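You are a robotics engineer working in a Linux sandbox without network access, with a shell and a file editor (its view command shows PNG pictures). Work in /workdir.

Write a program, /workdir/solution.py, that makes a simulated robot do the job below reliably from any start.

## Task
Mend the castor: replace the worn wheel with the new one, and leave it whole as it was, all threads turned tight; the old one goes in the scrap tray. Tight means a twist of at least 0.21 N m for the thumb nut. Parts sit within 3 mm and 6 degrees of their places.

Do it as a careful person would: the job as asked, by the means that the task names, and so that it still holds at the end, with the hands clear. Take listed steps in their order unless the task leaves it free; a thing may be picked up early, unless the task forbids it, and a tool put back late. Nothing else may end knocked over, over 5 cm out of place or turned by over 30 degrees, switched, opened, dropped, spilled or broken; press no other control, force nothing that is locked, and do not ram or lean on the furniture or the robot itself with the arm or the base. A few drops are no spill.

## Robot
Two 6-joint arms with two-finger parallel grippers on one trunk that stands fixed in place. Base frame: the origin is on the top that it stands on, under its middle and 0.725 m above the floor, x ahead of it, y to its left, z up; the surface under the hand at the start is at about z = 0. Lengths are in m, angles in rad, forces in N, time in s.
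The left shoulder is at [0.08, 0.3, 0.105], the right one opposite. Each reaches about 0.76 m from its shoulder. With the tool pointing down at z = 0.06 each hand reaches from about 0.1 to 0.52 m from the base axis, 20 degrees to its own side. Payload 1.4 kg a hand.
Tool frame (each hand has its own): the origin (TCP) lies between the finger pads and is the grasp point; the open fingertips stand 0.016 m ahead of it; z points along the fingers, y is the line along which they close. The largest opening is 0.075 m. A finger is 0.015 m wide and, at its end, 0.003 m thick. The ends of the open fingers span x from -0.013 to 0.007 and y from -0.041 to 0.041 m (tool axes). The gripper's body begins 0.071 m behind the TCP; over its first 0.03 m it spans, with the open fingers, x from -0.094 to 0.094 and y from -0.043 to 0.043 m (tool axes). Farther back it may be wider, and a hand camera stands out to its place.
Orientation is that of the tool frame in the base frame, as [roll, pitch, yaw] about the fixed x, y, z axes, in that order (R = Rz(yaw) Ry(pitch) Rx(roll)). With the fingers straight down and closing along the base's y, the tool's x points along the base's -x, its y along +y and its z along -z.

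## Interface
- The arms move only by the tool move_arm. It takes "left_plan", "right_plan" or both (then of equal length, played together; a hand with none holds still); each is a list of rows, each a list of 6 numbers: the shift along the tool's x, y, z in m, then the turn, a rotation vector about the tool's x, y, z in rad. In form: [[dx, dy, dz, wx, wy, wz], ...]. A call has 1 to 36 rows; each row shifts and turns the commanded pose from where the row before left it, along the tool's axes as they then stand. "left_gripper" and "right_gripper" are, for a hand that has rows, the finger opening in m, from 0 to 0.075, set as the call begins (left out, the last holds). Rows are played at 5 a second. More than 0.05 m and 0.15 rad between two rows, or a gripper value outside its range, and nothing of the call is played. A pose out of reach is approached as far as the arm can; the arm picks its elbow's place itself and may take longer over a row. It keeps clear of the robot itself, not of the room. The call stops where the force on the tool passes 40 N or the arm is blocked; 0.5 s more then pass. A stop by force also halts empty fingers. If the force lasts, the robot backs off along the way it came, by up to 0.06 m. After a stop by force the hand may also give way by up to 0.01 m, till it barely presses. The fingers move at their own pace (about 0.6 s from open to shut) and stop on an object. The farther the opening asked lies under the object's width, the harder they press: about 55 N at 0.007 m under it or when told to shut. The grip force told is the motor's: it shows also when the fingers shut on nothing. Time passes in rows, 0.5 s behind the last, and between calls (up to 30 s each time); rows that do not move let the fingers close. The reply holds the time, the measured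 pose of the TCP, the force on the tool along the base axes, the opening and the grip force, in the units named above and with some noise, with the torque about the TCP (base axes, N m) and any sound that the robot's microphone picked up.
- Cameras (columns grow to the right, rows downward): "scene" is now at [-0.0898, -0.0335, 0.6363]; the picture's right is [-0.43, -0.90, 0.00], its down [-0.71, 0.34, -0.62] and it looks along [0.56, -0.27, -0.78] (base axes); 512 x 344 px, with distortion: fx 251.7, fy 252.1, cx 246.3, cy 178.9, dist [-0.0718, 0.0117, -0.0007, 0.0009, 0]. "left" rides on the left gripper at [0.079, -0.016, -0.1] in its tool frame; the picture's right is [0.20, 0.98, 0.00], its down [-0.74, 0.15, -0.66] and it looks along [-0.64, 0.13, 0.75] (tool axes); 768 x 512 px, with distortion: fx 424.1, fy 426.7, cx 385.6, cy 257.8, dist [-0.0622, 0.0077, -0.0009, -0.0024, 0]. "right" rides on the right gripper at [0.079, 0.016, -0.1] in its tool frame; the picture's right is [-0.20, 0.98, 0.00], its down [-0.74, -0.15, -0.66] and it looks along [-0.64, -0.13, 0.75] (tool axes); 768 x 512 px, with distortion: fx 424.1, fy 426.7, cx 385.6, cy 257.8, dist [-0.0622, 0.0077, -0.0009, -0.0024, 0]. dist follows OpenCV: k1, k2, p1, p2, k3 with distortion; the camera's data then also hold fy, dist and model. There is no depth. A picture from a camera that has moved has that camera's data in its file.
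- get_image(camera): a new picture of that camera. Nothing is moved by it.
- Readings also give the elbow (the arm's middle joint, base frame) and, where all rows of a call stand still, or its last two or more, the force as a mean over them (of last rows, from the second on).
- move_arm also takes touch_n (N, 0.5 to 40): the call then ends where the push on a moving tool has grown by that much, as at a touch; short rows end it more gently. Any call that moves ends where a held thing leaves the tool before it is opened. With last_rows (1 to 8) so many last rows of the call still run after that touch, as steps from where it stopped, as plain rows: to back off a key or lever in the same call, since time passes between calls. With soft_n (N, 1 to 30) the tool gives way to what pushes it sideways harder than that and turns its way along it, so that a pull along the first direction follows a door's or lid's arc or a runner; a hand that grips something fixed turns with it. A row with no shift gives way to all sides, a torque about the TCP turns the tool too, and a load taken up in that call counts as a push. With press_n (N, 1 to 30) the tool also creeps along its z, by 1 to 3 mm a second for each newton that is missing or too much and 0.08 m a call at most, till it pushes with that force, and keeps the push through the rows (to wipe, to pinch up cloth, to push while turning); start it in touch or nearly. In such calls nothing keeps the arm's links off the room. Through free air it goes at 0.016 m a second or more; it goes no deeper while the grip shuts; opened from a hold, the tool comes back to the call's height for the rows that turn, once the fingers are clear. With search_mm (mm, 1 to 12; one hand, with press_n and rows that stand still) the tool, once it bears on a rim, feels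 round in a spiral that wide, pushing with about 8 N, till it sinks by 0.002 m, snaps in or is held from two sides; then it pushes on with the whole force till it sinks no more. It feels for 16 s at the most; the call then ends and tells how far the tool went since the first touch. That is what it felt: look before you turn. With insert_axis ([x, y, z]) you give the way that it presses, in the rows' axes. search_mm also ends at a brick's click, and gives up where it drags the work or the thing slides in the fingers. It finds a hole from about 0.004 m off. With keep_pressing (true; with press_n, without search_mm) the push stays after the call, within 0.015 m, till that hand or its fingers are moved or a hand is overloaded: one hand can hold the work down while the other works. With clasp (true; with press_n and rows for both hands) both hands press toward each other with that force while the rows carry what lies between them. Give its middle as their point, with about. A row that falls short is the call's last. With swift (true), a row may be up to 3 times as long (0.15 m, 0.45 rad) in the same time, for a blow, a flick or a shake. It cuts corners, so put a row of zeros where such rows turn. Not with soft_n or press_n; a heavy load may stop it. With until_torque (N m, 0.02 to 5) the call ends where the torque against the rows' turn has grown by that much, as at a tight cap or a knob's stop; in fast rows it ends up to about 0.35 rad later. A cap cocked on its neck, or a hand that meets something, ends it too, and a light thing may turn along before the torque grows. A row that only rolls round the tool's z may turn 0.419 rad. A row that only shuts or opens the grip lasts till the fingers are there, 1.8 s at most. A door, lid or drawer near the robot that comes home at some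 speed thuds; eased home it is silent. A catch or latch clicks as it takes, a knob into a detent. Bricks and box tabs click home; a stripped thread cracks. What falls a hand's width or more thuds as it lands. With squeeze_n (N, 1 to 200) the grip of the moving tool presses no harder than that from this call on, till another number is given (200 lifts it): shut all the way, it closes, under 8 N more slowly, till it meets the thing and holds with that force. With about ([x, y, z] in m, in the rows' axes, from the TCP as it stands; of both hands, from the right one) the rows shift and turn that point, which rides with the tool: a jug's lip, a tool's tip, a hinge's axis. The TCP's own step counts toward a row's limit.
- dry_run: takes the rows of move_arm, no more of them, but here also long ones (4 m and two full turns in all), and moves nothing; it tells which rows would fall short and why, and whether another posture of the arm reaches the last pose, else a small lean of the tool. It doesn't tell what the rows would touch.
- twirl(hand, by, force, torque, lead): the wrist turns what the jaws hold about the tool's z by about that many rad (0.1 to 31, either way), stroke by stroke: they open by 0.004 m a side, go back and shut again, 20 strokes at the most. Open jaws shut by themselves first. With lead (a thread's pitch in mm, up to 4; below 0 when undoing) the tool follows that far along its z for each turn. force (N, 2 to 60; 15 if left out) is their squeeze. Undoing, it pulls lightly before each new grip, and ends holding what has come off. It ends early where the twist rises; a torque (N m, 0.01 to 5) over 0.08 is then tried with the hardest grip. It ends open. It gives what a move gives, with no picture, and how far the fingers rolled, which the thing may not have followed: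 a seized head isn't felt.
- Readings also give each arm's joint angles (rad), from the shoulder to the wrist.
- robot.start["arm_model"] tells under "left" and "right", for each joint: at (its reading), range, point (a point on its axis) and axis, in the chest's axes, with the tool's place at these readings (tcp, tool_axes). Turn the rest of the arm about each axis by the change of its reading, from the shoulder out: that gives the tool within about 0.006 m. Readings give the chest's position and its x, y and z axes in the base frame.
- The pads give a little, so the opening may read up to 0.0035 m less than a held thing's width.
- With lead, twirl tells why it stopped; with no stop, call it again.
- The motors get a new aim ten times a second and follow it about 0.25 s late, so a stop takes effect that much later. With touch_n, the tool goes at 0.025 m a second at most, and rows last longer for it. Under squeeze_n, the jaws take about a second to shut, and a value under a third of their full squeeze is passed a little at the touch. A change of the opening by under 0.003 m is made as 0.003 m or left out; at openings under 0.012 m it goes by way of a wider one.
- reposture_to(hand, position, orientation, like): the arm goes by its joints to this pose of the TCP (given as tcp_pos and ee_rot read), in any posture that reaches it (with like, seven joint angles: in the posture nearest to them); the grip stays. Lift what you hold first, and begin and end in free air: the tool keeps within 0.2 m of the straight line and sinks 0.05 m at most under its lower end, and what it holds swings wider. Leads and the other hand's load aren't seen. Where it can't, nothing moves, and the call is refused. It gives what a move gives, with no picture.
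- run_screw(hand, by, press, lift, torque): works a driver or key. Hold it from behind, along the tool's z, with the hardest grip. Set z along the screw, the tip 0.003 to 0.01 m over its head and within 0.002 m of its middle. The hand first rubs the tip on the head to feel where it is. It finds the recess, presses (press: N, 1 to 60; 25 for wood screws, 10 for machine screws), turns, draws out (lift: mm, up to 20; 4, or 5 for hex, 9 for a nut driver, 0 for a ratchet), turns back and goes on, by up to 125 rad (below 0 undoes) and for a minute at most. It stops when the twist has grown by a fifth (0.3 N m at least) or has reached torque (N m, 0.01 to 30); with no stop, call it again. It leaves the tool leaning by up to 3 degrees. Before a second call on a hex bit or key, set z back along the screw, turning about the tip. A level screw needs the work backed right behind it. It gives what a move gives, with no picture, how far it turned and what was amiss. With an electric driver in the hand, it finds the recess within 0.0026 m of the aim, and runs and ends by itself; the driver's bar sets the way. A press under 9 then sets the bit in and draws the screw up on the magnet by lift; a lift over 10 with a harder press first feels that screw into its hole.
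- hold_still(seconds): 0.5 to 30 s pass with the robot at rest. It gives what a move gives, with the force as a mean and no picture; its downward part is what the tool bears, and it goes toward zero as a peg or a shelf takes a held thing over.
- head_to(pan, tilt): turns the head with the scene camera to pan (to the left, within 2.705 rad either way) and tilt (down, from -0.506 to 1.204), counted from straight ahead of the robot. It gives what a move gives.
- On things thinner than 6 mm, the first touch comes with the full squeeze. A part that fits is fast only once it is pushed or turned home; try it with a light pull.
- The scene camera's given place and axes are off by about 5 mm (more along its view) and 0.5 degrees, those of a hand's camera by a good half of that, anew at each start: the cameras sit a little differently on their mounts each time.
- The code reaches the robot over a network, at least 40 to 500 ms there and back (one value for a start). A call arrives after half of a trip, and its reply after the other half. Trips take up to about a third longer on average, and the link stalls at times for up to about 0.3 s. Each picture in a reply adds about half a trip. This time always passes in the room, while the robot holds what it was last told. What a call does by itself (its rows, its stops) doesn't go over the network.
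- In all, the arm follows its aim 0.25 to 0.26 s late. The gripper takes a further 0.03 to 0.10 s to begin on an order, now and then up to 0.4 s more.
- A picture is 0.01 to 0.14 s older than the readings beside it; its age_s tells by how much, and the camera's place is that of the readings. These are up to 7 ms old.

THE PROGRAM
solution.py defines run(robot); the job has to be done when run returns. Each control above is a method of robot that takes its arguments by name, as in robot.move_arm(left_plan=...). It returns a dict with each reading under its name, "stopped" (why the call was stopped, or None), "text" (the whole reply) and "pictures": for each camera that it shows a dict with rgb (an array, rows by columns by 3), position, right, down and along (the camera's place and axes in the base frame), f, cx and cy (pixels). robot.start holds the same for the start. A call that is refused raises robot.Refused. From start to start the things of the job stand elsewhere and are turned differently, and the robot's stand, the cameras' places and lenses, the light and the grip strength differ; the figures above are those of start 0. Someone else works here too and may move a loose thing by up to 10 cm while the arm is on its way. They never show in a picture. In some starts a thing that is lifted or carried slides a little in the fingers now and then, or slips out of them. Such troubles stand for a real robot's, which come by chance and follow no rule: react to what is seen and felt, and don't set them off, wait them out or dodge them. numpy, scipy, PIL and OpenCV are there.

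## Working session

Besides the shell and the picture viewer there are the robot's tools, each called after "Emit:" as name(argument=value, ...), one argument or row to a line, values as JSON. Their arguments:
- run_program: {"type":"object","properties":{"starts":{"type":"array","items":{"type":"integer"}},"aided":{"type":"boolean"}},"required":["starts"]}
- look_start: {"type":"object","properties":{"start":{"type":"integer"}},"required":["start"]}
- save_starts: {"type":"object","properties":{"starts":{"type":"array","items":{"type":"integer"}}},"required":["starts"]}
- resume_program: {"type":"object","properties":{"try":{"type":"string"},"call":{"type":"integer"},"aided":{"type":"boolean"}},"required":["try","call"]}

Start 0 reads:
clock: 0.0
left_tcp_pos: [0.3973, 0.2973, 0.132]
left_ee_rot: [-3.137, -0.003, -3.136]
left_wrist_force: [-0.5, -0.6, -0.6]
left_ft_torque: [-0.01, -0.01, 0.0]
left_finger_gap: 0.075
left_grasp_force: 0.0
left_joint angles: [0.003, 0.435, 0.0, 1.265, 1.443, 1.566, 0.01]
left_elbow: [0.1909, 0.299, 0.344]
right_tcp_pos: [0.3985, -0.2976, 0.1311]
right_ee_rot: [3.135, 0.004, -3.133]
right_wrist_force: [-0.9, 0.0, -0.2]
right_ft_torque: [0.01, -0.01, -0.01]
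right_finger_gap: 0.075
right_grasp_force: 0.1
right_joint angles: [0.005, 0.433, 0.0, 1.271, 1.433, 1.564, -0.005]
right_elbow: [0.1909, -0.2992, 0.3451]
chest position: [-0.0001, 0.0, 0.1051]
chest axes: [[1.0, 0.0, 0.0], [0.0, 1.0, 0.0], [0.0, 0.0, 1.0]]
head pan, tilt: [-0.445, 0.899]
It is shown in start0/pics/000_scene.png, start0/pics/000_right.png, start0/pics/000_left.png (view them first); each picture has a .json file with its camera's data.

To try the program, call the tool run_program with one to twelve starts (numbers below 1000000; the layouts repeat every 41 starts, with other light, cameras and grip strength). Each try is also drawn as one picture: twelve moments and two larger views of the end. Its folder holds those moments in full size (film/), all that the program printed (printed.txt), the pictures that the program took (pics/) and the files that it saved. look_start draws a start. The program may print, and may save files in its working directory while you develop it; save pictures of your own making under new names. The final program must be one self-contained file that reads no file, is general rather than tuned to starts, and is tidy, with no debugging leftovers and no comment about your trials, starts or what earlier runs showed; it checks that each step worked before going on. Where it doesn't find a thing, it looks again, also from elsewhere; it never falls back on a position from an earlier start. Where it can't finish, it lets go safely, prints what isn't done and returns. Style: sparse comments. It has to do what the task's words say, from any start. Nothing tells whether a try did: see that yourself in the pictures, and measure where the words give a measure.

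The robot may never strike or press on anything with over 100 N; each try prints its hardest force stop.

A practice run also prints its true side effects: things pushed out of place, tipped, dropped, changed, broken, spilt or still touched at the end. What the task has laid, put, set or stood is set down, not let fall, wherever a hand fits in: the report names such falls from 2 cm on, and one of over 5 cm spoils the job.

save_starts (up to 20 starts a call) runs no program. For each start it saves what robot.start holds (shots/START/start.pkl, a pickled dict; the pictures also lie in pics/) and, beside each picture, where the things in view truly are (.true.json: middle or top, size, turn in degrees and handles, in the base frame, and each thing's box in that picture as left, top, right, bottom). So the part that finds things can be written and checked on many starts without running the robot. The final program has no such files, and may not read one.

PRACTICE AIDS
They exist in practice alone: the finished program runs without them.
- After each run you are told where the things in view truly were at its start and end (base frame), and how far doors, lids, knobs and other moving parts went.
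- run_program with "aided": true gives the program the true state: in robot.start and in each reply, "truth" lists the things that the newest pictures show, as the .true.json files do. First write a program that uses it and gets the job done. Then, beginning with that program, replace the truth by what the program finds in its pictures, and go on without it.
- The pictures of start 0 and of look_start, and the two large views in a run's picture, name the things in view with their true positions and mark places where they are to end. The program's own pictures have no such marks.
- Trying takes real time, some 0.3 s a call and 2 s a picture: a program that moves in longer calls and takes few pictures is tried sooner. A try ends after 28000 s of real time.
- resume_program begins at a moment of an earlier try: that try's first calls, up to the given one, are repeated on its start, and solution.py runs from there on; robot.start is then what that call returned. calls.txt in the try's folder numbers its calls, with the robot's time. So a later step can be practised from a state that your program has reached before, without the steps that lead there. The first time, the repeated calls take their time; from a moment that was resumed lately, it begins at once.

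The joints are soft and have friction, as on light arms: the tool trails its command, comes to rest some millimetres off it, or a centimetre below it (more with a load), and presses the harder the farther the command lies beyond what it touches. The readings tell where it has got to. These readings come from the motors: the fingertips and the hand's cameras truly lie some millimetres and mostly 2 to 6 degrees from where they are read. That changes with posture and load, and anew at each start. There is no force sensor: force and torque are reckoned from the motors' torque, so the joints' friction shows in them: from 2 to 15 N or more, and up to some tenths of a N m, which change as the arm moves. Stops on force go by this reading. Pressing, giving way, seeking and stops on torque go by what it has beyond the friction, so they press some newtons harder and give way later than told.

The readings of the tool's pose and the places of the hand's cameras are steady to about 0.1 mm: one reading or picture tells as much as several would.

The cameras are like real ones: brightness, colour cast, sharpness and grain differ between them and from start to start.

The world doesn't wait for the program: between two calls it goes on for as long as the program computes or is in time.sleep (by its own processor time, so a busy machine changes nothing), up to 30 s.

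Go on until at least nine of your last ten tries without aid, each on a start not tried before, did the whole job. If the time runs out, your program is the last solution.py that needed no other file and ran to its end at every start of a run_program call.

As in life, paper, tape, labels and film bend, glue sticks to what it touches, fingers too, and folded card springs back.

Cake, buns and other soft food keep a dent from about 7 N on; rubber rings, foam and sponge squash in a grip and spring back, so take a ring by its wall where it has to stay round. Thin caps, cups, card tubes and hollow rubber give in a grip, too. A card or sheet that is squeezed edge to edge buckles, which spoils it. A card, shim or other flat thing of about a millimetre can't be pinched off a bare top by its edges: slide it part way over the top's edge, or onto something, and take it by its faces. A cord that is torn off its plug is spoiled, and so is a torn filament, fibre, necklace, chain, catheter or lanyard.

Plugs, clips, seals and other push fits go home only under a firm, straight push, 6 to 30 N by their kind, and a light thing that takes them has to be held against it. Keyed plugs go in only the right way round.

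```bash
cd /workdir; ls -laR . | head -50; cat start0/pics/*.json; nproc; free -g; python3 -c "import cv2, scipy, numpy; print(cv2.__version__, scipy.__version__, numpy.__version__)"; pip list 2>/dev/null
```

```text
.:
total 16
drwxr-xr-x  4 agent agent 4096 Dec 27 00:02 .
drwxr-xr-x 22 root  root  4096 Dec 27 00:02 ..
drwxr-xr-x  2 agent agent 4096 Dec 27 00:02 pics
drwxr-xr-x  3 agent agent 4096 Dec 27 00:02 start0

./pics:
total 8
drwxr-xr-x 2 agent agent 4096 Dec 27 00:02 .
drwxr-xr-x 4 agent agent 4096 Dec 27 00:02 ..

./start0:
total 12
drwxr-xr-x 3 agent agent 4096 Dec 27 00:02 .
drwxr-xr-x 4 agent agent 4096 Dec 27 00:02 ..
drwxr-xr-x 2 agent agent 4096 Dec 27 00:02 pics

./start0/pics:
total 1420
drwxr-xr-x 2 agent agent   4096 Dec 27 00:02 .
drwxr-xr-x 3 agent agent   4096 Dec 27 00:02 ..
-rw-r--r-- 1 agent agent    277 Jan  1  1970 000_left.json
-rw-r--r-- 1 agent agent 580141 Jan  1  1970 000_left.png
-rw-r--r-- 1 agent agent    278 Jan  1  1970 000_right.json
-rw-r--r-- 1 agent agent 563916 Jan  1  1970 000_right.png
-rw-r--r-- 1 agent agent    280 Jan  1  1970 000_scene.json
-rw-r--r-- 1 agent agent 284493 Jan  1  1970 000_scene.png
{"position": [0.3187, 0.2817, 0.2324], "right": [-0.2087, 0.978, -0.0032], "down": [0.7403, 0.1601, 0.653], "along": [0.6391, 0.1339, -0.7574], "f": 424.1, "cx": 385.6, "cy": 257.8, "fy": 426.7, "dist": [-0.0622, 0.0077, -0.0009, -0.0024, 0], "model": "radial", "age_s": 0.084}{"position": [0.3202, -0.2826, 0.2309], "right": [0.1937, 0.981, 0.0073], "down": [0.7379, -0.1505, 0.6579], "along": [0.6464, -0.122, -0.7532], "f": 424.1, "cx": 385.6, "cy": 257.8, "fy": 426.7, "dist": [-0.0622, 0.0077, -0.0009, -0.0024, 0], "model": "radial", "age_s": 0.085}{"position": [-0.0898, -0.0335, 0.6363], "right": [-0.4309, -0.9024, 0.0], "down":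 [-0.7063, 0.3372, -0.6225], "along": [0.5617, -0.2682, -0.7826], "f": 251.7, "cx": 246.3, "cy": 178.9, "fy": 252.1, "dist": [-0.0718, 0.0117, -0.0007, 0.0009, 0], "model": "radial", "age_s": 0.085}2
               total        used        free      shared  buff/cache   available
Mem:               3           0           3           0           0           3
Swap:              0           0           0
4.12.0 1.16.1 2.3.5
```

View /workdir/start0/pics/000_scene.png

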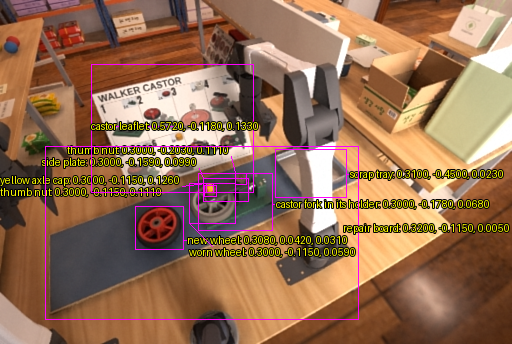

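View /workdir/start0/pics/000_right.png

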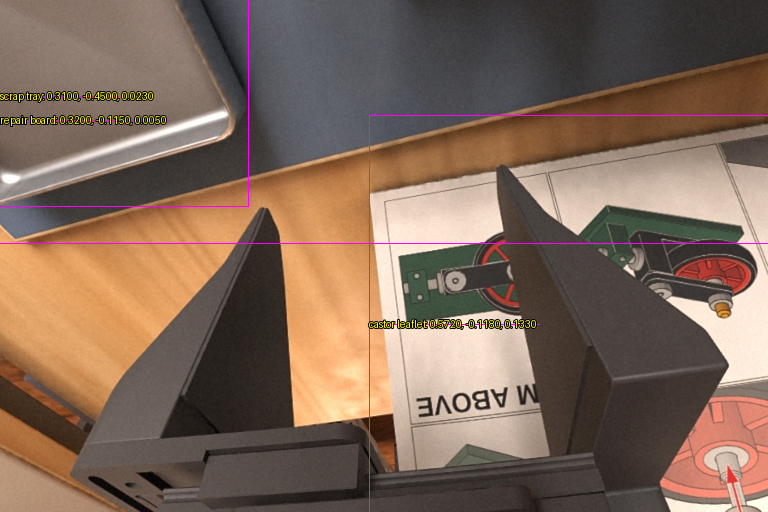

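View /workdir/start0/pics/000_left.png

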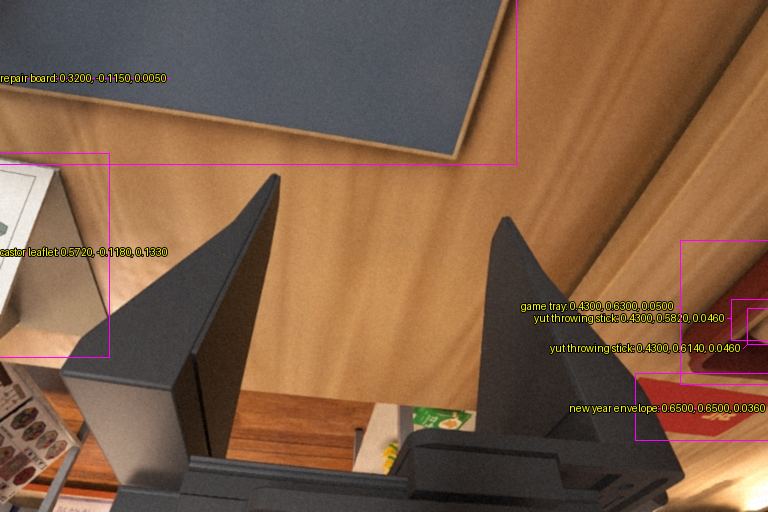

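Emit:
save_starts(
  starts=[0,1,2,3,4,5,6,7,8,9,10,11,12,13,14,15,16,17,18,19],
)

```text
shots/0: start.pkl, pics/000_scene.true.json, pics/000_right.true.json, pics/000_left.true.json
shots/1: start.pkl, pics/000_scene.true.json, pics/000_right.true.json, pics/000_left.true.json
shots/2: start.pkl, pics/000_scene.true.json, pics/000_right.true.json, pics/000_left.true.json
shots/3: start.pkl, pics/000_scene.true.json, pics/000_right.true.json, pics/000_left.true.json
shots/4: start.pkl, pics/000_scene.true.json, pics/000_right.true.json, pics/000_left.true.json
shots/5: start.pkl, pics/000_scene.true.json, pics/000_right.true.json, pics/000_left.true.json
shots/6: start.pkl, pics/000_scene.true.json, pics/000_right.true.json, pics/000_left.true.json
shots/7: start.pkl, pics/000_scene.true.json, pics/000_right.true.json, pics/000_left.true.json
shots/8: start.pkl, pics/000_scene.true.json, pics/000_right.true.json, pics/000_left.true.json
shots/9: start.pkl, pics/000_scene.true.json, pics/000_right.true.json, pics/000_left.true.json
shots/10: start.pkl, pics/000_scene.true.json, pics/000_right.true.json, pics/000_left.true.json
shots/11: start.pkl, pics/000_scene.true.json, pics/000_right.true.json, pics/000_left.true.json
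shots/12: start.pkl, pics/000_scene.true.json, pics/000_right.true.json, pics/000_left.true.json
shots/13: start.pkl, pics/000_scene.true.json, pics/000_right.true.json, pics/000_left.true.json
shots/14: start.pkl, pics/000_scene.true.json, pics/000_right.true.json, pics/000_left.true.json
shots/15: start.pkl, pics/000_scene.true.json, pics/000_right.true.json, pics/000_left.true.json
shots/16: start.pkl, pics/000_scene.true.json, pics/000_right.true.json, pics/000_left.true.json
shots/17: start.pkl, pics/000_scene.true.json, pics/000_right.true.json, pics/000_left.true.json
shots/18: start.pkl, pics/000_scene.true.json, pics/000_right.true.json, pics/000_left.true.json
shots/19: start.pkl, pics/000_scene.true.json, pics/000_right.true.json, pics/000_left.true.json
```

Emit:
save_starts(
  starts=[20,21,22,23,24,25,26,27,28,29,30,31,32,33,34,35,36,37,38,39],
)

```text
shots/20: start.pkl, pics/000_scene.true.json, pics/000_right.true.json, pics/000_left.true.json
shots/21: start.pkl, pics/000_scene.true.json, pics/000_right.true.json, pics/000_left.true.json
shots/22: start.pkl, pics/000_scene.true.json, pics/000_right.true.json, pics/000_left.true.json
shots/23: start.pkl, pics/000_scene.true.json, pics/000_right.true.json, pics/000_left.true.json
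shots/24: start.pkl, pics/000_scene.true.json, pics/000_right.true.json, pics/000_left.true.json
shots/25: start.pkl, pics/000_scene.true.json, pics/000_right.true.json, pics/000_left.true.json
shots/26: start.pkl, pics/000_scene.true.json, pics/000_right.true.json, pics/000_left.true.json
shots/27: start.pkl, pics/000_scene.true.json, pics/000_right.true.json, pics/000_left.true.json
shots/28: start.pkl, pics/000_scene.true.json, pics/000_right.true.json, pics/000_left.true.json
shots/29: start.pkl, pics/000_scene.true.json, pics/000_right.true.json, pics/000_left.true.json
shots/30: start.pkl, pics/000_scene.true.json, pics/000_right.true.json, pics/000_left.true.json
shots/31: start.pkl, pics/000_scene.true.json, pics/000_right.true.json, pics/000_left.true.json
shots/32: start.pkl, pics/000_scene.true.json, pics/000_right.true.json, pics/000_left.true.json
shots/33: start.pkl, pics/000_scene.true.json, pics/000_right.true.json, pics/000_left.true.json
shots/34: start.pkl, pics/000_scene.true.json, pics/000_right.true.json, pics/000_left.true.json
shots/35: start.pkl, pics/000_scene.true.json, pics/000_right.true.json, pics/000_left.true.json
shots/36: start.pkl, pics/000_scene.true.json, pics/000_right.true.json, pics/000_left.true.json
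shots/37: start.pkl, pics/000_scene.true.json, pics/000_right.true.json, pics/000_left.true.json
shots/38: start.pkl, pics/000_scene.true.json, pics/000_right.true.json, pics/000_left.true.json
shots/39: start.pkl, pics/000_scene.true.json, pics/000_right.true.json, pics/000_left.true.json
```

```bash
cd /workdir; ls shots/0 shots/0/pics; cat shots/0/pics/000_scene.true.json; python3 -c "
import pickle
s=pickle.load(open('shots/0/start.pkl','rb'))
for k,v in s.items():
    if k=='pictures':
        for c,p in v.items(): print(c,{a:(b if a!='rgb' else b.shape) for a,b in p.items()})
    else: print(k,repr(v))
"
```

```text
shots/0:
pics
start.pkl

shots/0/pics:
000_left.json
000_left.png
000_left.true.json
000_right.json
000_right.png
000_right.true.json
000_scene.json
000_scene.png
000_scene.true.json
{"time_s": 0.0, "things": [{"name": "new wheel", "centre": [0.308, 0.042, 0.031], "size": [0.124, 0.121, 0.044], "yaw": 170.0, "tilt": 0, "foot_top_z": [0.009, 0.053], "box": [135, 206, 183, 249]}, {"name": "side plate", "centre": [0.3, -0.159, 0.099], "size": [0.12, 0.034, 0.01], "yaw": -90.0, "tilt": 0, "foot_top_z": [0.094, 0.104], "box": [203, 178, 248, 201]}, {"name": "thumb nut", "centre": [0.3, -0.203, 0.111], "size": [0.03, 0.03, 0.014], "yaw": -90.0, "tilt": 0, "foot_top_z": [0.104, 0.118], "box": [235, 173, 246, 184]}, {"name": "thumb nut", "centre": [0.3, -0.115, 0.111], "size": [0.03, 0.03, 0.014], "yaw": -90.0, "tilt": 0, "foot_top_z": [0.104, 0.118], "box": [204, 185, 216, 196]}, {"name": "yellow axle cap", "centre": [0.3, -0.115, 0.126], "size": [0.018, 0.018, 0.015], "yaw": -90.0, "tilt": 0, "foot_top_z": [0.119, 0.134], "box": [206, 183, 213, 192]}, {"name": "worn wheel", "centre": [0.3, -0.115, 0.059], "size": [0.124, 0.121, 0.044], "yaw": -90.0, "tilt":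 0, "foot_top_z": [0.037, 0.081], "box": [189, 183, 235, 223]}, {"name": "castor fork in its holder", "centre": [0.3, -0.178, 0.068], "size": [0.205, 0.1, 0.119], "yaw": -90.0, "tilt": 0, "foot_top_z": [0.009, 0.128], "box": [198, 173, 272, 230]}, {"name": "scrap tray", "centre": [0.31, -0.45, 0.023], "size": [0.17, 0.17, 0.028], "yaw": -90.0, "tilt": 0, "foot_top_z": [0.009, 0.037], "box": [275, 149, 346, 197]}, {"name": "repair board", "centre": [0.32, -0.115, 0.005], "size": [0.92, 0.23, 0.009], "yaw": -90.0, "tilt": 0, "foot_top_z": [0.0, 0.009], "box": [45, 146, 358, 319]}, {"name": "castor leaflet", "centre": [0.572, -0.118, 0.133], "size": [0.42, 0.193, 0.265], "yaw": -93.0, "tilt": 0, "foot_top_z": [0.0, 0.265], "box": [91, 64, 253, 192]}, {"name": "yut throwing stick", "centre": [0.43, 0.582, 0.046], "size": [0.024, 0.17, 0.014], "yaw": -90.0, "tilt": 0, "foot_top_z": [0.039, 0.053]}, {"name": "yut throwing stick", "centre": [0.43, 0.614, 0.046], "size": [0.024, 0.17, 0.014], "yaw": -90.0, "tilt": 0, "foot_top_z": [0.039, 0.053]}, {"name": "game tray", "centre": [0.43, 0.63, 0.05], "size": [0.22, 0.15, 0.03], "yaw": -180.0, "tilt": 0, "foot_top_z": [0.035, 0.065]}, {"name": "new year envelope", "centre": [0.65, 0.65, 0.036], "corners": [[0.687, 0.556, 0.035], [0.703, 0.736, 0.035], [0.613, 0.744, 0.035], [0.597, 0.564, 0.035]], "top_z": 0.036, "own_corners": [[0.597, 0.564, 0.035], [0.687, 0.556, 0.035], [0.703, 0.736, 0.035], [0.613, 0.744, 0.035]], "lies_open": 1.0}]}stopped None
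text 'clock: 0.0\nleft_tcp_pos: [0.3973, 0.2973, 0.132]\nleft_ee_rot: [-3.137, -0.003, -3.136]\nleft_wrist_force: [-0.5, -0.6, -0.6]\nleft_ft_torque: [-0.01, -0.01, 0.0]\nleft_finger_gap: 0.075\nleft_grasp_force: 0.0\nleft_joint angles: [0.003, 0.435, 0.0, 1.265, 1.443, 1.566, 0.01]\nleft_elbow: [0.1909, 0.299, 0.344]\nright_tcp_pos: [0.3985, -0.2976, 0.1311]\nright_ee_rot: [3.135, 0.004, -3.133]\nright_wrist_force: [-0.9, 0.0, -0.2]\nright_ft_torque: [0.01, -0.01, -0.01]\nright_finger_gap: 0.075\nright_grasp_force: 0.1\nright_joint angles: [0.005, 0.433, 0.0, 1.271, 1.433, 1.564, -0.005]\nright_elbow: [0.1909, -0.2992, 0.3451]\nchest position: [-0.0001, 0.0, 0.1051]\nchest axes: [[1.0, 0.0, 0.0], [0.0, 1.0, 0.0], [0.0, 0.0, 1.0]]\nhead pan, tilt: [-0.445, 0.899]'
clock 0.0
left_tcp_pos [0.3973, 0.2973, 0.132]
left_ee_rot [-3.137, -0.003, -3.136]
left_wrist_force [-0.5, -0.6, -0.6]
left_ft_torque [-0.01, -0.01, 0.0]
left_finger_gap 0.075
left_grasp_force 0.0
left_joint angles [0.003, 0.435, 0.0, 1.265, 1.443, 1.566, 0.01]
left_elbow [0.1909, 0.299, 0.344]
right_tcp_pos [0.3985, -0.2976, 0.1311]
right_ee_rot [3.135, 0.004, -3.133]
right_wrist_force [-0.9, 0.0, -0.2]
right_ft_torque [0.01, -0.01, -0.01]
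right_finger_gap 0.075
right_grasp_force 0.1
right_joint angles [0.005, 0.433, 0.0, 1.271, 1.433, 1.564, -0.005]
right_elbow [0.1909, -0.2992, 0.3451]
chest position [-0.0001, 0.0, 0.1051]
chest axes [[1.0, 0.0, 0.0], [0.0, 1.0, 0.0], [0.0, 0.0, 1.0]]
head pan, tilt [-0.445, 0.899]
scene {'position': array([-0.0898, -0.0335,  0.6363]), 'right': array([-0.4309, -0.9024,  0.    ]), 'down': array([-0.7063,  0.3372, -0.6225]), 'along': array([ 0.5617, -0.2682, -0.7826]), 'f': 251.7, 'cx': 246.3, 'cy': 178.9, 'fy': 252.1, 'dist': array([-0.0718,  0.0117, -0.0007,  0.0009,  0.    ]), 'model': 'radial', 'age_s': 0.085, 'rgb': (344, 512, 3)}
right {'position': array([ 0.3202, -0.2826,  0.2309]), 'right': array([0.1937, 0.981 , 0.0073]), 'down': array([ 0.7379, -0.1505,  0.6579]), 'along': array([ 0.6464, -0.122 , -0.7532]), 'f': 424.1, 'cx': 385.6, 'cy': 257.8, 'fy': 426.7, 'dist': array([-0.0622,  0.0077, -0.0009, -0.0024,  0.    ]), 'model': 'radial', 'age_s': 0.085, 'rgb': (512, 768, 3)}
left {'position': array([0.3187, 0.2817, 0.2324]), 'right': array([-0.2087,  0.978 , -0.0032]), 'down': array([0.7403, 0.1601, 0.653 ]), 'along': array([ 0.6391,  0.1339, -0.7574]), 'f': 424.1, 'cx': 385.6, 'cy': 257.8, 'fy': 426.7, 'dist': array([-0.0622,  0.0077, -0.0009, -0.0024,  0.    ]), 'model': 'radial', 'age_s': 0.084, 'rgb': (512, 768, 3)}
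arm_model {'left': {'at': [0.00436, 0.43511, 0.0, 1.26606, 1.44374, 1.56591, 0.0096], 'range': [[-2.58309, 3.01942], [-1.53589, 2.05949], [0.0, 0.0], [0.03491, 3.05433], [-1.53589, 1.53589], [0.03491, 3.10669], [-2.05949, 2.05949]], 'point': [[0.06, 0.3, -0.0409], [0.08, 0.2999, 0.0], [0.08, 0.2999, 0.0], [0.1913, 0.2994, 0.2394], [0.442, 0.2983, 0.2671], [0.4812, 0.2982, 0.193], [0.4416, 0.2982, 0.1578]], 'axis': [[0.0, 0.0, -1.0], [0.0044, 1.0, 0.0], [0.0, 0.0, 0.0], [0.0044, 1.0, 0.0], [0.0044, 1.0, 0.0], [1.0, -0.0044, -0.0033], [0.0034, 0.0048, 1.0]], 'slides': [False, False, False, False, False, False, False], 'tcp': [0.3972, 0.2973, 0.0269], 'tool_axes': [[-1.0, -0.0053, 0.0034], [-0.0053, 1.0, -0.0048], [-0.0034, -0.0048, -1.0]]}, 'right': {'at': [0.00454, 0.43337, 0.0, 1.27077, 1.43344, 1.56416, -0.00436], 'range': [[-2.58309, 3.01942], [-1.53589, 2.05949], [0.0, 0.0], [0.03491, 3.05433], [-1.53589, 1.53589], [0.03491, 3.10669], [-2.05949, 2.05949]], 'point': [[0.06, -0.3, -0.0409], [0.08, -0.2999, 0.0], [0.08, -0.2999, 0.0], [0.1909, -0.2994, 0.2396], [0.4417, -0.2983, 0.2665], [0.4815, -0.2981, 0.1926], [0.4421, -0.298, 0.1572]], 'axis': [[0.0, 0.0, 1.0], [-0.0045, 1.0, 0.0], [0.0, 0.0, 0.0], [-0.0045, 1.0, 0.0], [-0.0045, 1.0, 0.0], [-1.0, -0.0045, -0.0039], [0.0038, 0.0067, -1.0]], 'slides': [False, False, False, False, False, False, False], 'tcp': [0.3986, -0.2976, 0.026], 'tool_axes': [[-1.0, -0.0089, -0.0039], [-0.0089, 0.9999, 0.0066], [0.0038, 0.0067, -1.0]]}}
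```

```bash
cd /workdir; cat > summ.py <<'E'
import json,pickle,sys
for i in range(41):
    try: t=json.load(open(f'shots/{i}/pics/000_scene.true.json'))['things']
    except: continue
    s=pickle.load(open(f'shots/{i}/start.pkl','rb'))
    print('---',i,s['head pan, tilt'],s['left_tcp_pos'],s['right_tcp_pos'],s['chest position'])
    for x in t:
        if any(k in x['name'] for k in ['wheel','plate','nut','cap','castor','scrap','repair','washer','spacer','bush']):
            print('  ',x['name'],x['centre'],x.get('size'),x.get('yaw'))
E
python3 summ.py | head -230
```

```text
--- 0 [-0.445, 0.899] [0.3973, 0.2973, 0.132] [0.3985, -0.2976, 0.1311] [-0.0001, 0.0, 0.1051]
   new wheel [0.308, 0.042, 0.031] [0.124, 0.121, 0.044] 170.0
   side plate [0.3, -0.159, 0.099] [0.12, 0.034, 0.01] -90.0
   thumb nut [0.3, -0.203, 0.111] [0.03, 0.03, 0.014] -90.0
   thumb nut [0.3, -0.115, 0.111] [0.03, 0.03, 0.014] -90.0
   yellow axle cap [0.3, -0.115, 0.126] [0.018, 0.018, 0.015] -90.0
   worn wheel [0.3, -0.115, 0.059] [0.124, 0.121, 0.044] -90.0
   castor fork in its holder [0.3, -0.178, 0.068] [0.205, 0.1, 0.119] -90.0
   scrap tray [0.31, -0.45, 0.023] [0.17, 0.17, 0.028] -90.0
   repair board [0.32, -0.115, 0.005] [0.92, 0.23, 0.009] -90.0
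   castor leaflet [0.572, -0.118, 0.133] [0.42, 0.193, 0.265] -93.0
--- 1 [0.223, 1.011] [0.3985, 0.2969, 0.1345] [0.3969, -0.2976, 0.13] [-0.0, -0.0001, 0.1051]
   new wheel [0.235, 0.388, 0.031] [0.124, 0.121, 0.044] -81.0
   side plate [0.25, -0.009, 0.099] [0.12, 0.034, 0.01] -90.0
   thumb nut [0.25, -0.053, 0.111] [0.03, 0.03, 0.014] -90.0
   thumb nut [0.25, 0.035, 0.111] [0.03, 0.03, 0.014] -90.0
   yellow axle cap [0.25, 0.035, 0.126] [0.018, 0.018, 0.015] -90.0
   worn wheel [0.25, 0.035, 0.059] [0.124, 0.121, 0.044] -90.0Traceback (most recent call last):
  File "/workdir/summ.py", line 9, in <module>
    print('  ',x['name'],x['centre'],x.get('size'),x.get('yaw'))
                         ~^^^^^^^^^^
KeyError: 'centre'
```

```bash
cd /workdir; cat > mont.py <<'E'
import pickle,cv2,numpy as np,sys
ims=[]
for i in range(int(sys.argv[1]),int(sys.argv[2])):
    s=pickle.load(open(f'shots/{i}/start.pkl','rb'))
    im=s['pictures']['scene']['rgb'][:,:,::-1].copy()
    cv2.putText(im,str(i),(5,20),0,0.7,(0,255,255),2)
    ims.append(im)
rows=[np.hstack(ims[k:k+3]) for k in range(0,len(ims),3)]
cv2.imwrite('pics/m.png',np.vstack(rows))
E
python3 mont.py 0 12
```

```text
(no output)
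```

View /workdir/pics/m.png

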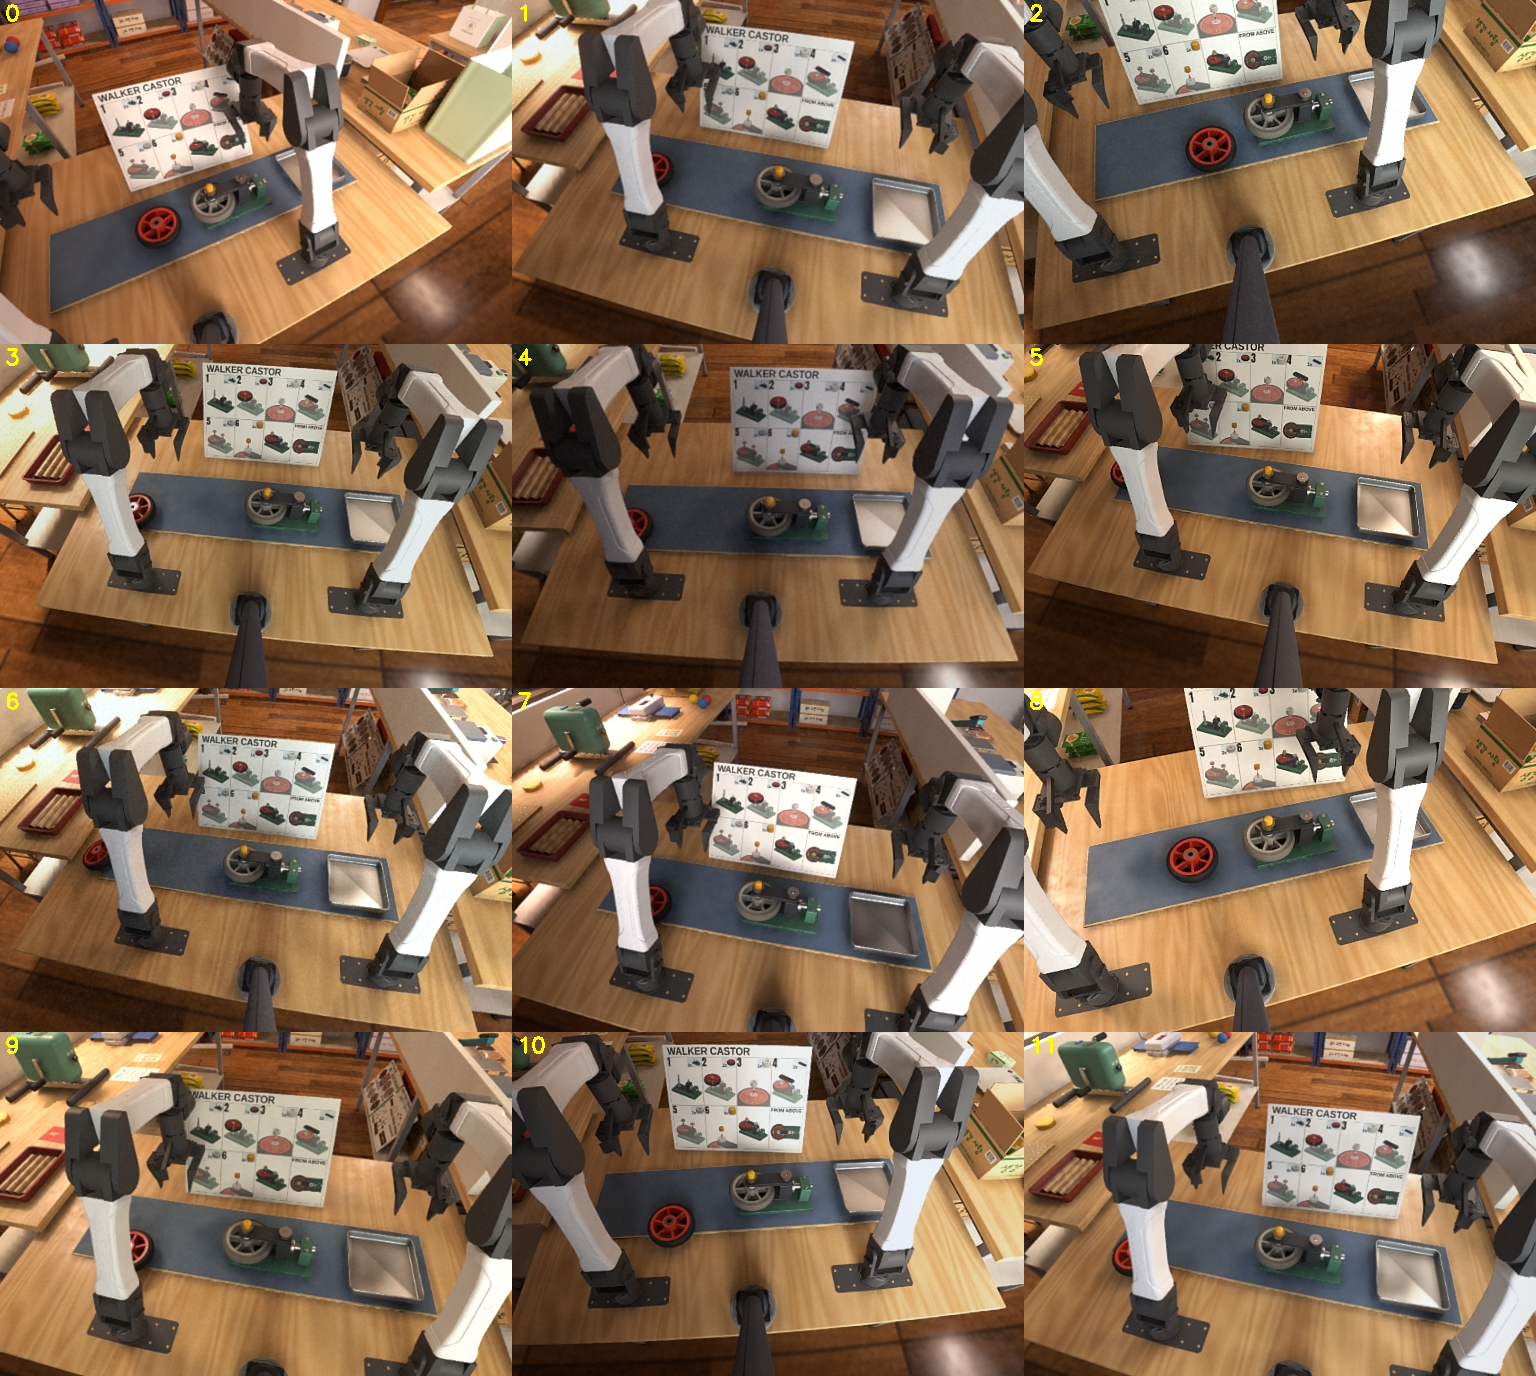

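Emit:
save_starts(
  starts=[40,41,42,43,82,83],
)

```text
shots/40: start.pkl, pics/000_scene.true.json, pics/000_right.true.json, pics/000_left.true.json
shots/41: start.pkl, pics/000_scene.true.json, pics/000_right.true.json, pics/000_left.true.json
shots/42: start.pkl, pics/000_scene.true.json, pics/000_right.true.json, pics/000_left.true.json
shots/43: start.pkl, pics/000_scene.true.json, pics/000_right.true.json, pics/000_left.true.json
shots/82: start.pkl, pics/000_scene.true.json, pics/000_right.true.json, pics/000_left.true.json
shots/83: start.pkl, pics/000_scene.true.json, pics/000_right.true.json, pics/000_left.true.json
```

```bash
cd /workdir; cat > summ.py <<'E'
import json,pickle,sys,os
names=set()
for i in sorted(int(a) for a in os.listdir('shots')):
    t=json.load(open(f'shots/{i}/pics/000_scene.true.json'))['things']
    s=pickle.load(open(f'shots/{i}/start.pkl','rb'))
    d={}
    for x in t:
        names.add(x['name'])
        d.setdefault(x['name'],[]).append(x)
    def f(n):
        if n not in d: return '-'
        x=d[n][0]
        if 'centre' not in x: return str({k:v for k,v in x.items() if k not in('name','box')})
        return '%.3f %.3f %.3f y%4d'%(*x['centre'],x.get('yaw',0))
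    print(i,'| worn',f('worn wheel'),'| new',f('new wheel'),'| tray',f('scrap tray'),'| board',f('repair board'),'| leaf',f('castor leaflet'), '| plate',f('side plate'))
print(names)
E
python3 summ.py; cat shots/1/pics/000_scene.true.json
```

```text
0 | worn 0.300 -0.115 0.059 y -90 | new 0.308 0.042 0.031 y 170 | tray 0.310 -0.450 0.023 y -90 | board 0.320 -0.115 0.005 y -90 | leaf 0.572 -0.118 0.133 y -93 | plate 0.300 -0.159 0.099 y -90
1 | worn 0.250 0.035 0.059 y -90 | new 0.235 0.388 0.031 y -81 | tray {'top': [0.26, -0.3, 0.013], 'size': [0.16, 0.16], 'yaw': -90.0} | board 0.270 0.035 0.005 y -90 | leaf 0.546 0.115 0.133 y -91 | plate 0.250 -0.009 0.099 y -90
2 | worn 0.300 -0.115 0.059 y -90 | new 0.262 0.040 0.031 y 178 | tray 0.310 -0.450 0.023 y -90 | board 0.320 -0.115 0.005 y -90 | leaf 0.563 0.008 0.133 y -92 | plate 0.300 -0.159 0.099 y -90
3 | worn 0.300 -0.015 0.059 y -90 | new 0.257 0.381 0.031 y  -5 | tray {'top': [0.31, -0.35, 0.013], 'size': [0.16, 0.16], 'yaw': -90.0} | board 0.320 -0.015 0.005 y -90 | leaf 0.628 0.012 0.133 y -90 | plate 0.300 -0.059 0.099 y -90
4 | worn 0.250 -0.015 0.059 y -90 | new 0.214 0.371 0.031 y  69 | tray {'top': [0.26, -0.35, 0.013], 'size': [0.16, 0.16], 'yaw': -90.0} | board 0.270 -0.015 0.005 y -90 | leaf 0.547 -0.106 0.133 y -90 | plate 0.250 -0.059 0.099 y -90
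5 | worn 0.300 0.085 0.059 y -90 | new 0.302 0.513 0.031 y  99 | tray {'top': [0.31, -0.25, 0.013], 'size': [0.16, 0.16], 'yaw': -90.0} | board 0.320 0.085 0.005 y -90 | leaf 0.574 0.189 0.133 y -85 | plate 0.300 0.041 0.099 y -90
6 | worn 0.300 0.085 0.059 y -90 | new 0.283 0.561 0.028 y  88 | tray {'top': [0.31, -0.25, 0.013], 'size': [0.16, 0.16], 'yaw': -90.0} | board 0.320 0.085 0.005 y -90 | leaf 0.572 0.074 0.133 y -89 | plate 0.300 0.041 0.099 y -90
7 | worn 0.300 0.085 0.059 y -90 | new 0.242 0.383 0.031 y -77 | tray {'top': [0.31, -0.25, 0.013], 'size': [0.16, 0.16], 'yaw': -90.0} | board 0.320 0.085 0.005 y -90 | leaf 0.564 0.076 0.133 y -91 | plate 0.300 0.041 0.099 y -90
8 | worn 0.300 -0.115 0.059 y -90 | new 0.306 0.073 0.031 y  56 | tray 0.310 -0.450 0.023 y -90 | board 0.320 -0.115 0.005 y -90 | leaf 0.598 -0.200 0.133 y -95 | plate 0.300 -0.159 0.099 y -90
9 | worn 0.300 0.085 0.059 y -90 | new 0.232 0.376 0.031 y 119 | tray {'top': [0.31, -0.25, 0.013], 'size': [0.16, 0.16], 'yaw': -90.0} | board 0.320 0.085 0.005 y -90 | leaf 0.580 0.106 0.133 y -88 | plate 0.300 0.041 0.099 y -90
10 | worn 0.300 -0.015 0.059 y -90 | new 0.223 0.202 0.031 y-165 | tray {'top': [0.31, -0.35, 0.013], 'size': [0.16, 0.16], 'yaw': -90.0} | board 0.320 -0.015 0.005 y -90 | leaf 0.594 0.011 0.133 y -97 | plate 0.300 -0.059 0.099 y -90
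11 | worn 0.300 0.085 0.059 y -90 | new 0.209 0.449 0.031 y -84 | tray {'top': [0.31, -0.25, 0.013], 'size': [0.16, 0.16], 'yaw': -90.0} | board 0.320 0.085 0.005 y -90 | leaf 0.590 -0.027 0.133 y -85 | plate 0.300 0.041 0.099 y -90
12 | worn 0.300 -0.015 0.059 y -90 | new 0.249 0.402 0.031 y 174 | tray {'top': [0.31, -0.35, 0.013], 'size': [0.16, 0.16], 'yaw': -90.0} | board 0.320 -0.015 0.005 y -90 | leaf 0.554 -0.031 0.133 y -90 | plate 0.300 -0.059 0.099 y -90
13 | worn 0.300 -0.115 0.059 y -90 | new 0.245 0.047 0.031 y  99 | tray 0.310 -0.450 0.023 y -90 | board 0.320 -0.115 0.005 y -90 | leaf 0.595 -0.112 0.133 y -95 | plate 0.300 -0.159 0.099 y -90
14 | worn 0.250 0.035 0.059 y -90 | new 0.198 0.448 0.031 y -26 | tray {'top': [0.26, -0.3, 0.013], 'size': [0.16, 0.16], 'yaw': -90.0} | board 0.270 0.035 0.005 y -90 | leaf 0.524 -0.067 0.133 y -93 | plate 0.250 -0.009 0.099 y -90
15 | worn 0.300 0.085 0.059 y -90 | new 0.209 0.451 0.031 y-101 | tray {'top': [0.31, -0.25, 0.013], 'size': [0.16, 0.16], 'yaw': -90.0} | board 0.320 0.085 0.005 y -90 | leaf 0.607 0.136 0.133 y -97 | plate 0.300 0.041 0.099 y -90
16 | worn 0.300 -0.015 0.059 y -90 | new 0.243 0.364 0.031 y  41 | tray {'top': [0.31, -0.35, 0.013], 'size': [0.16, 0.16], 'yaw': -90.0} | board 0.320 -0.015 0.005 y -90 | leaf 0.587 0.005 0.133 y -88 | plate 0.300 -0.059 0.099 y -90
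17 | worn 0.300 -0.065 0.059 y -90 | new 0.305 0.372 0.031 y  41 | tray {'top': [0.31, -0.4, 0.013], 'size': [0.16, 0.16], 'yaw': -90.0} | board 0.320 -0.065 0.005 y -90 | leaf 0.585 -0.030 0.133 y -81 | plate 0.300 -0.109 0.099 y -90
18 | worn 0.300 -0.015 0.059 y -90 | new 0.231 0.458 0.028 y   0 | tray {'top': [0.31, -0.35, 0.013], 'size': [0.16, 0.16], 'yaw': -90.0} | board 0.320 -0.015 0.005 y -90 | leaf 0.594 -0.030 0.133 y -98 | plate 0.300 -0.059 0.099 y -90
19 | worn 0.300 -0.115 0.059 y -90 | new 0.230 0.044 0.031 y -65 | tray 0.310 -0.450 0.023 y -90 | board 0.320 -0.115 0.005 y -90 | leaf 0.598 -0.169 0.133 y -87 | plate 0.300 -0.159 0.099 y -90
20 | worn 0.300 -0.015 0.059 y -90 | new 0.263 0.388 0.031 y-151 | tray {'top': [0.31, -0.35, 0.013], 'size': [0.16, 0.16], 'yaw': -90.0} | board 0.320 -0.015 0.005 y -90 | leaf 0.573 -0.054 0.133 y -85 | plate 0.300 -0.059 0.099 y -90
21 | worn 0.300 0.085 0.059 y -90 | new 0.196 0.380 0.029 y-113 | tray {'top': [0.31, -0.25, 0.013], 'size': [0.16, 0.16], 'yaw': -90.0} | board 0.320 0.085 0.005 y -90 | leaf 0.573 0.058 0.133 y -93 | plate 0.300 0.041 0.099 y -90
22 | worn 0.250 0.035 0.059 y -90 | new 0.232 0.397 0.031 y-179 | tray {'top': [0.26, -0.3, 0.013], 'size': [0.16, 0.16], 'yaw': -90.0} | board 0.270 0.035 0.005 y -90 | leaf 0.505 0.019 0.133 y -89 | plate 0.250 -0.009 0.099 y -90
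23 | worn 0.300 -0.015 0.059 y -90 | new 0.246 0.391 0.031 y-125 | tray {'top': [0.31, -0.35, 0.013], 'size': [0.16, 0.16], 'yaw': -90.0} | board 0.320 -0.015 0.005 y -90 | leaf 0.587 0.078 0.133 y -93 | plate 0.300 -0.059 0.099 y -90
24 | worn 0.300 -0.115 0.059 y -90 | new 0.263 0.031 0.031 y  98 | tray 0.310 -0.450 0.023 y -90 | board 0.320 -0.115 0.005 y -90 | leaf 0.608 -0.172 0.133 y -83 | plate 0.300 -0.159 0.099 y -90
25 | worn 0.300 -0.115 0.059 y -90 | new 0.221 0.041 0.031 y  12 | tray {'top': [0.31, -0.45, 0.013], 'size': [0.16, 0.16], 'yaw': -90.0} | board 0.320 -0.115 0.005 y -90 | leaf 0.589 -0.236 0.133 y -95 | plate 0.300 -0.159 0.099 y -90
26 | worn 0.300 0.085 0.059 y -90 | new 0.257 0.420 0.031 y 147 | tray {'top': [0.31, -0.25, 0.013], 'size': [0.16, 0.16], 'yaw': -90.0} | board 0.320 0.085 0.005 y -90 | leaf 0.586 0.011 0.133 y -88 | plate 0.300 0.041 0.099 y -90
27 | worn 0.300 0.085 0.059 y -90 | new 0.236 0.425 0.031 y 130 | tray {'top': [0.31, -0.25, 0.013], 'size': [0.16, 0.16], 'yaw': -90.0} | board 0.320 0.085 0.005 y -90 | leaf 0.611 0.008 0.133 y -91 | plate 0.300 0.041 0.099 y -90
28 | worn 0.300 0.085 0.059 y -90 | new 0.281 0.351 0.031 y 159 | tray {'top': [0.31, -0.25, 0.013], 'size': [0.16, 0.16], 'yaw': -90.0} | board 0.320 0.085 0.005 y -90 | leaf 0.565 0.192 0.133 y -94 | plate 0.300 0.041 0.099 y -90
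29 | worn 0.300 -0.015 0.059 y -90 | new 0.273 0.437 0.031 y -21 | tray {'top': [0.31, -0.35, 0.013], 'size': [0.16, 0.16], 'yaw': -90.0} | board 0.320 -0.015 0.005 y -90 | leaf 0.609 0.036 0.133 y -95 | plate 0.300 -0.059 0.099 y -90
30 | worn 0.300 -0.015 0.059 y -90 | new 0.225 0.350 0.031 y 119 | tray {'top': [0.31, -0.35, 0.013], 'size': [0.16, 0.16], 'yaw': -90.0} | board 0.320 -0.015 0.005 y -90 | leaf 0.599 0.031 0.133 y -86 | plate 0.300 -0.059 0.099 y -90
31 | worn 0.300 -0.115 0.059 y -90 | new 0.280 0.358 0.028 y-105 | tray 0.310 -0.450 0.023 y -90 | board 0.320 -0.115 0.005 y -90 | leaf 0.580 -0.083 0.133 y -82 | plate 0.300 -0.159 0.099 y -90
32 | worn 0.300 -0.115 0.059 y -90 | new 0.306 0.042 0.031 y 152 | tray 0.310 -0.450 0.023 y -90 | board 0.320 -0.115 0.005 y -90 | leaf 0.575 -0.152 0.133 y -91 | plate 0.300 -0.159 0.099 y -90
33 | worn 0.300 0.085 0.059 y -90 | new 0.278 0.415 0.031 y  10 | tray {'top': [0.31, -0.25, 0.013], 'size': [0.16, 0.16], 'yaw': -90.0} | board 0.320 0.085 0.005 y -90 | leaf 0.570 0.128 0.133 y -85 | plate 0.300 0.041 0.099 y -90
34 | worn 0.250 -0.065 0.059 y -90 | new 0.252 0.369 0.031 y-132 | tray {'top': [0.26, -0.4, 0.013], 'size': [0.16, 0.16], 'yaw': -90.0} | board 0.270 -0.065 0.005 y -90 | leaf 0.531 -0.096 0.133 y -86 | plate 0.250 -0.109 0.099 y -90
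35 | worn 0.300 -0.115 0.059 y -90 | new 0.213 0.166 0.031 y 103 | tray 0.310 -0.450 0.023 y -90 | board 0.320 -0.115 0.005 y -90 | leaf 0.586 -0.161 0.133 y -90 | plate 0.300 -0.159 0.099 y -90
36 | worn 0.300 -0.015 0.059 y -90 | new 0.240 0.433 0.031 y 135 | tray {'top': [0.31, -0.35, 0.013], 'size': [0.16, 0.16], 'yaw': -90.0} | board 0.320 -0.015 0.005 y -90 | leaf 0.567 -0.107 0.133 y -89 | plate 0.300 -0.059 0.099 y -90
37 | worn 0.300 0.035 0.059 y -90 | new 0.253 0.375 0.031 y-107 | tray {'top': [0.31, -0.3, 0.013], 'size': [0.16, 0.16], 'yaw': -90.0} | board 0.320 0.035 0.005 y -90 | leaf 0.622 -0.005 0.133 y -92 | plate 0.300 -0.009 0.099 y -90
38 | worn 0.250 -0.065 0.059 y -90 | new 0.204 0.343 0.031 y-175 | tray {'top': [0.26, -0.4, 0.013], 'size': [0.16, 0.16], 'yaw': -90.0} | board 0.270 -0.065 0.005 y -90 | leaf 0.505 -0.166 0.133 y -90 | plate 0.250 -0.109 0.099 y -90
39 | worn 0.300 -0.115 0.059 y -90 | new 0.275 0.076 0.031 y 160 | tray 0.310 -0.450 0.023 y -90 | board 0.320 -0.115 0.005 y -90 | leaf 0.591 -0.048 0.133 y -92 | plate 0.300 -0.159 0.099 y -90
40 | worn 0.300 0.085 0.059 y -90 | new 0.271 0.515 0.031 y  74 | tray {'top': [0.31, -0.25, 0.013], 'size': [0.16, 0.16], 'yaw': -90.0} | board 0.320 0.085 0.005 y -90 | leaf 0.609 0.090 0.133 y -85 | plate 0.300 0.041 0.099 y -90
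41 | worn 0.300 -0.115 0.059 y -90 | new 0.308 0.042 0.031 y 170 | tray {'top': [0.31, -0.45, 0.013], 'size': [0.16, 0.16], 'yaw': -90.0} | board 0.320 -0.115 0.005 y -90 | leaf 0.572 -0.118 0.133 y -93 | plate 0.300 -0.159 0.099 y -90
42 | worn 0.250 0.035 0.059 y -90 | new 0.235 0.388 0.031 y -81 | tray {'top': [0.26, -0.3, 0.013], 'size': [0.16, 0.16], 'yaw': -90.0} | board 0.270 0.035 0.005 y -90 | leaf 0.546 0.115 0.133 y -91 | plate 0.250 -0.009 0.099 y -90
43 | worn 0.300 -0.115 0.059 y -90 | new 0.262 0.040 0.031 y 178 | tray 0.310 -0.450 0.023 y -90 | board 0.320 -0.115 0.005 y -90 | leaf 0.563 0.008 0.133 y -92 | plate 0.300 -0.159 0.099 y -90
82 | worn 0.300 -0.115 0.059 y -90 | new 0.308 0.042 0.031 y 170 | tray {'top': [0.31, -0.45, 0.013], 'size': [0.16, 0.16], 'yaw': -90.0} | board 0.320 -0.115 0.005 y -90 | leaf 0.572 -0.118 0.133 y -93 | plate 0.300 -0.159 0.099 y -90
83 | worn 0.250 0.035 0.059 y -90 | new 0.235 0.388 0.031 y -81 | tray {'top': [0.26, -0.3, 0.013], 'size': [0.16, 0.16], 'yaw': -90.0} | board 0.270 0.035 0.005 y -90 | leaf 0.546 0.115 0.133 y -91 | plate 0.250 -0.009 0.099 y -90
{'game tray', 'worn wheel', 'castor leaflet', 'yut throwing stick', 'repair board', 'castor fork in its holder', 'scrap tray', 'new wheel', 'new year envelope', 'ginger sweet carton back flap', 'ginger sweet carton', 'ginger sweet bag', 'ginger sweet carton left flap', 'side plate', 'ginger sweet carton right flap', 'mackerel tin', 'yellow axle cap', 'thumb nut'}
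{"time_s": 0.0, "things": [{"name": "new wheel", "centre": [0.235, 0.388, 0.031], "size": [0.124, 0.121, 0.044], "yaw": -81.0, "tilt": 0, "foot_top_z": [0.009, 0.053], "box": [139, 152, 162, 190]}, {"name": "side plate", "centre": [0.25, -0.009, 0.099], "size": [0.12, 0.034, 0.01], "yaw": -90.0, "tilt": 0, "foot_top_z": [0.094, 0.104], "box": [259, 172, 311, 191]}, {"name": "thumb nut", "centre": [0.25, -0.053, 0.111], "size": [0.03, 0.03, 0.014], "yaw": -90.0, "tilt": 0, "foot_top_z": [0.104, 0.118], "box": [297, 174, 311, 187]}, {"name": "thumb nut", "centre": [0.25, 0.035, 0.111], "size": [0.03, 0.03, 0.014], "yaw": -90.0, "tilt": 0, "foot_top_z": [0.104, 0.118], "box": [260, 169, 273, 180]}, {"name": "yellow axle cap", "centre": [0.25, 0.035, 0.126], "size": [0.018, 0.018, 0.015], "yaw": -90.0, "tilt": 0, "foot_top_z": [0.119, 0.134], "box": [263, 166, 271, 175]}, {"name": "worn wheel", "centre": [0.25, 0.035, 0.059], "size": [0.124, 0.121, 0.044], "yaw": -90.0, "tilt": 0, "foot_top_z": [0.037, 0.081], "box": [241, 164, 290, 208]}, {"name": "scrap tray", "top": [0.26, -0.3, 0.013], "size": [0.16, 0.16], "yaw": -90.0}, {"name": "scrap tray", "centre": [0.26, -0.3, 0.023], "size": [0.17, 0.17, 0.028], "yaw": -90.0, "tilt": 0, "foot_top_z": [0.009, 0.037], "box": [357, 178, 429, 249]}, {"name": "castor leaflet", "centre": [0.546, 0.115, 0.133], "size": [0.42, 0.193, 0.265], "yaw": -91.0, "tilt": 0, "foot_top_z": [0.0, 0.265], "box": [188, 23, 344, 149]}, {"name": "castor fork in its holder", "centre": [0.25, -0.028, 0.068], "size": [0.205, 0.1, 0.119], "yaw": -90.0, "tilt": 0, "foot_top_z": [0.009, 0.128], "box": [246, 175, 330, 223]}, {"name": "repair board", "centre": [0.27, 0.035, 0.005], "size": [0.92, 0.23, 0.009], "yaw": -90.0, "tilt": 0, "foot_top_z": [0.0, 0.009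], "box": [98, 134, 434, 256]}, {"name": "yut throwing stick", "centre": [0.38, 0.732, 0.046], "size": [0.024, 0.17, 0.014], "yaw": -90.0, "tilt": 0, "foot_top_z": [0.039, 0.053], "box": [46, 99, 75, 135]}]}
```

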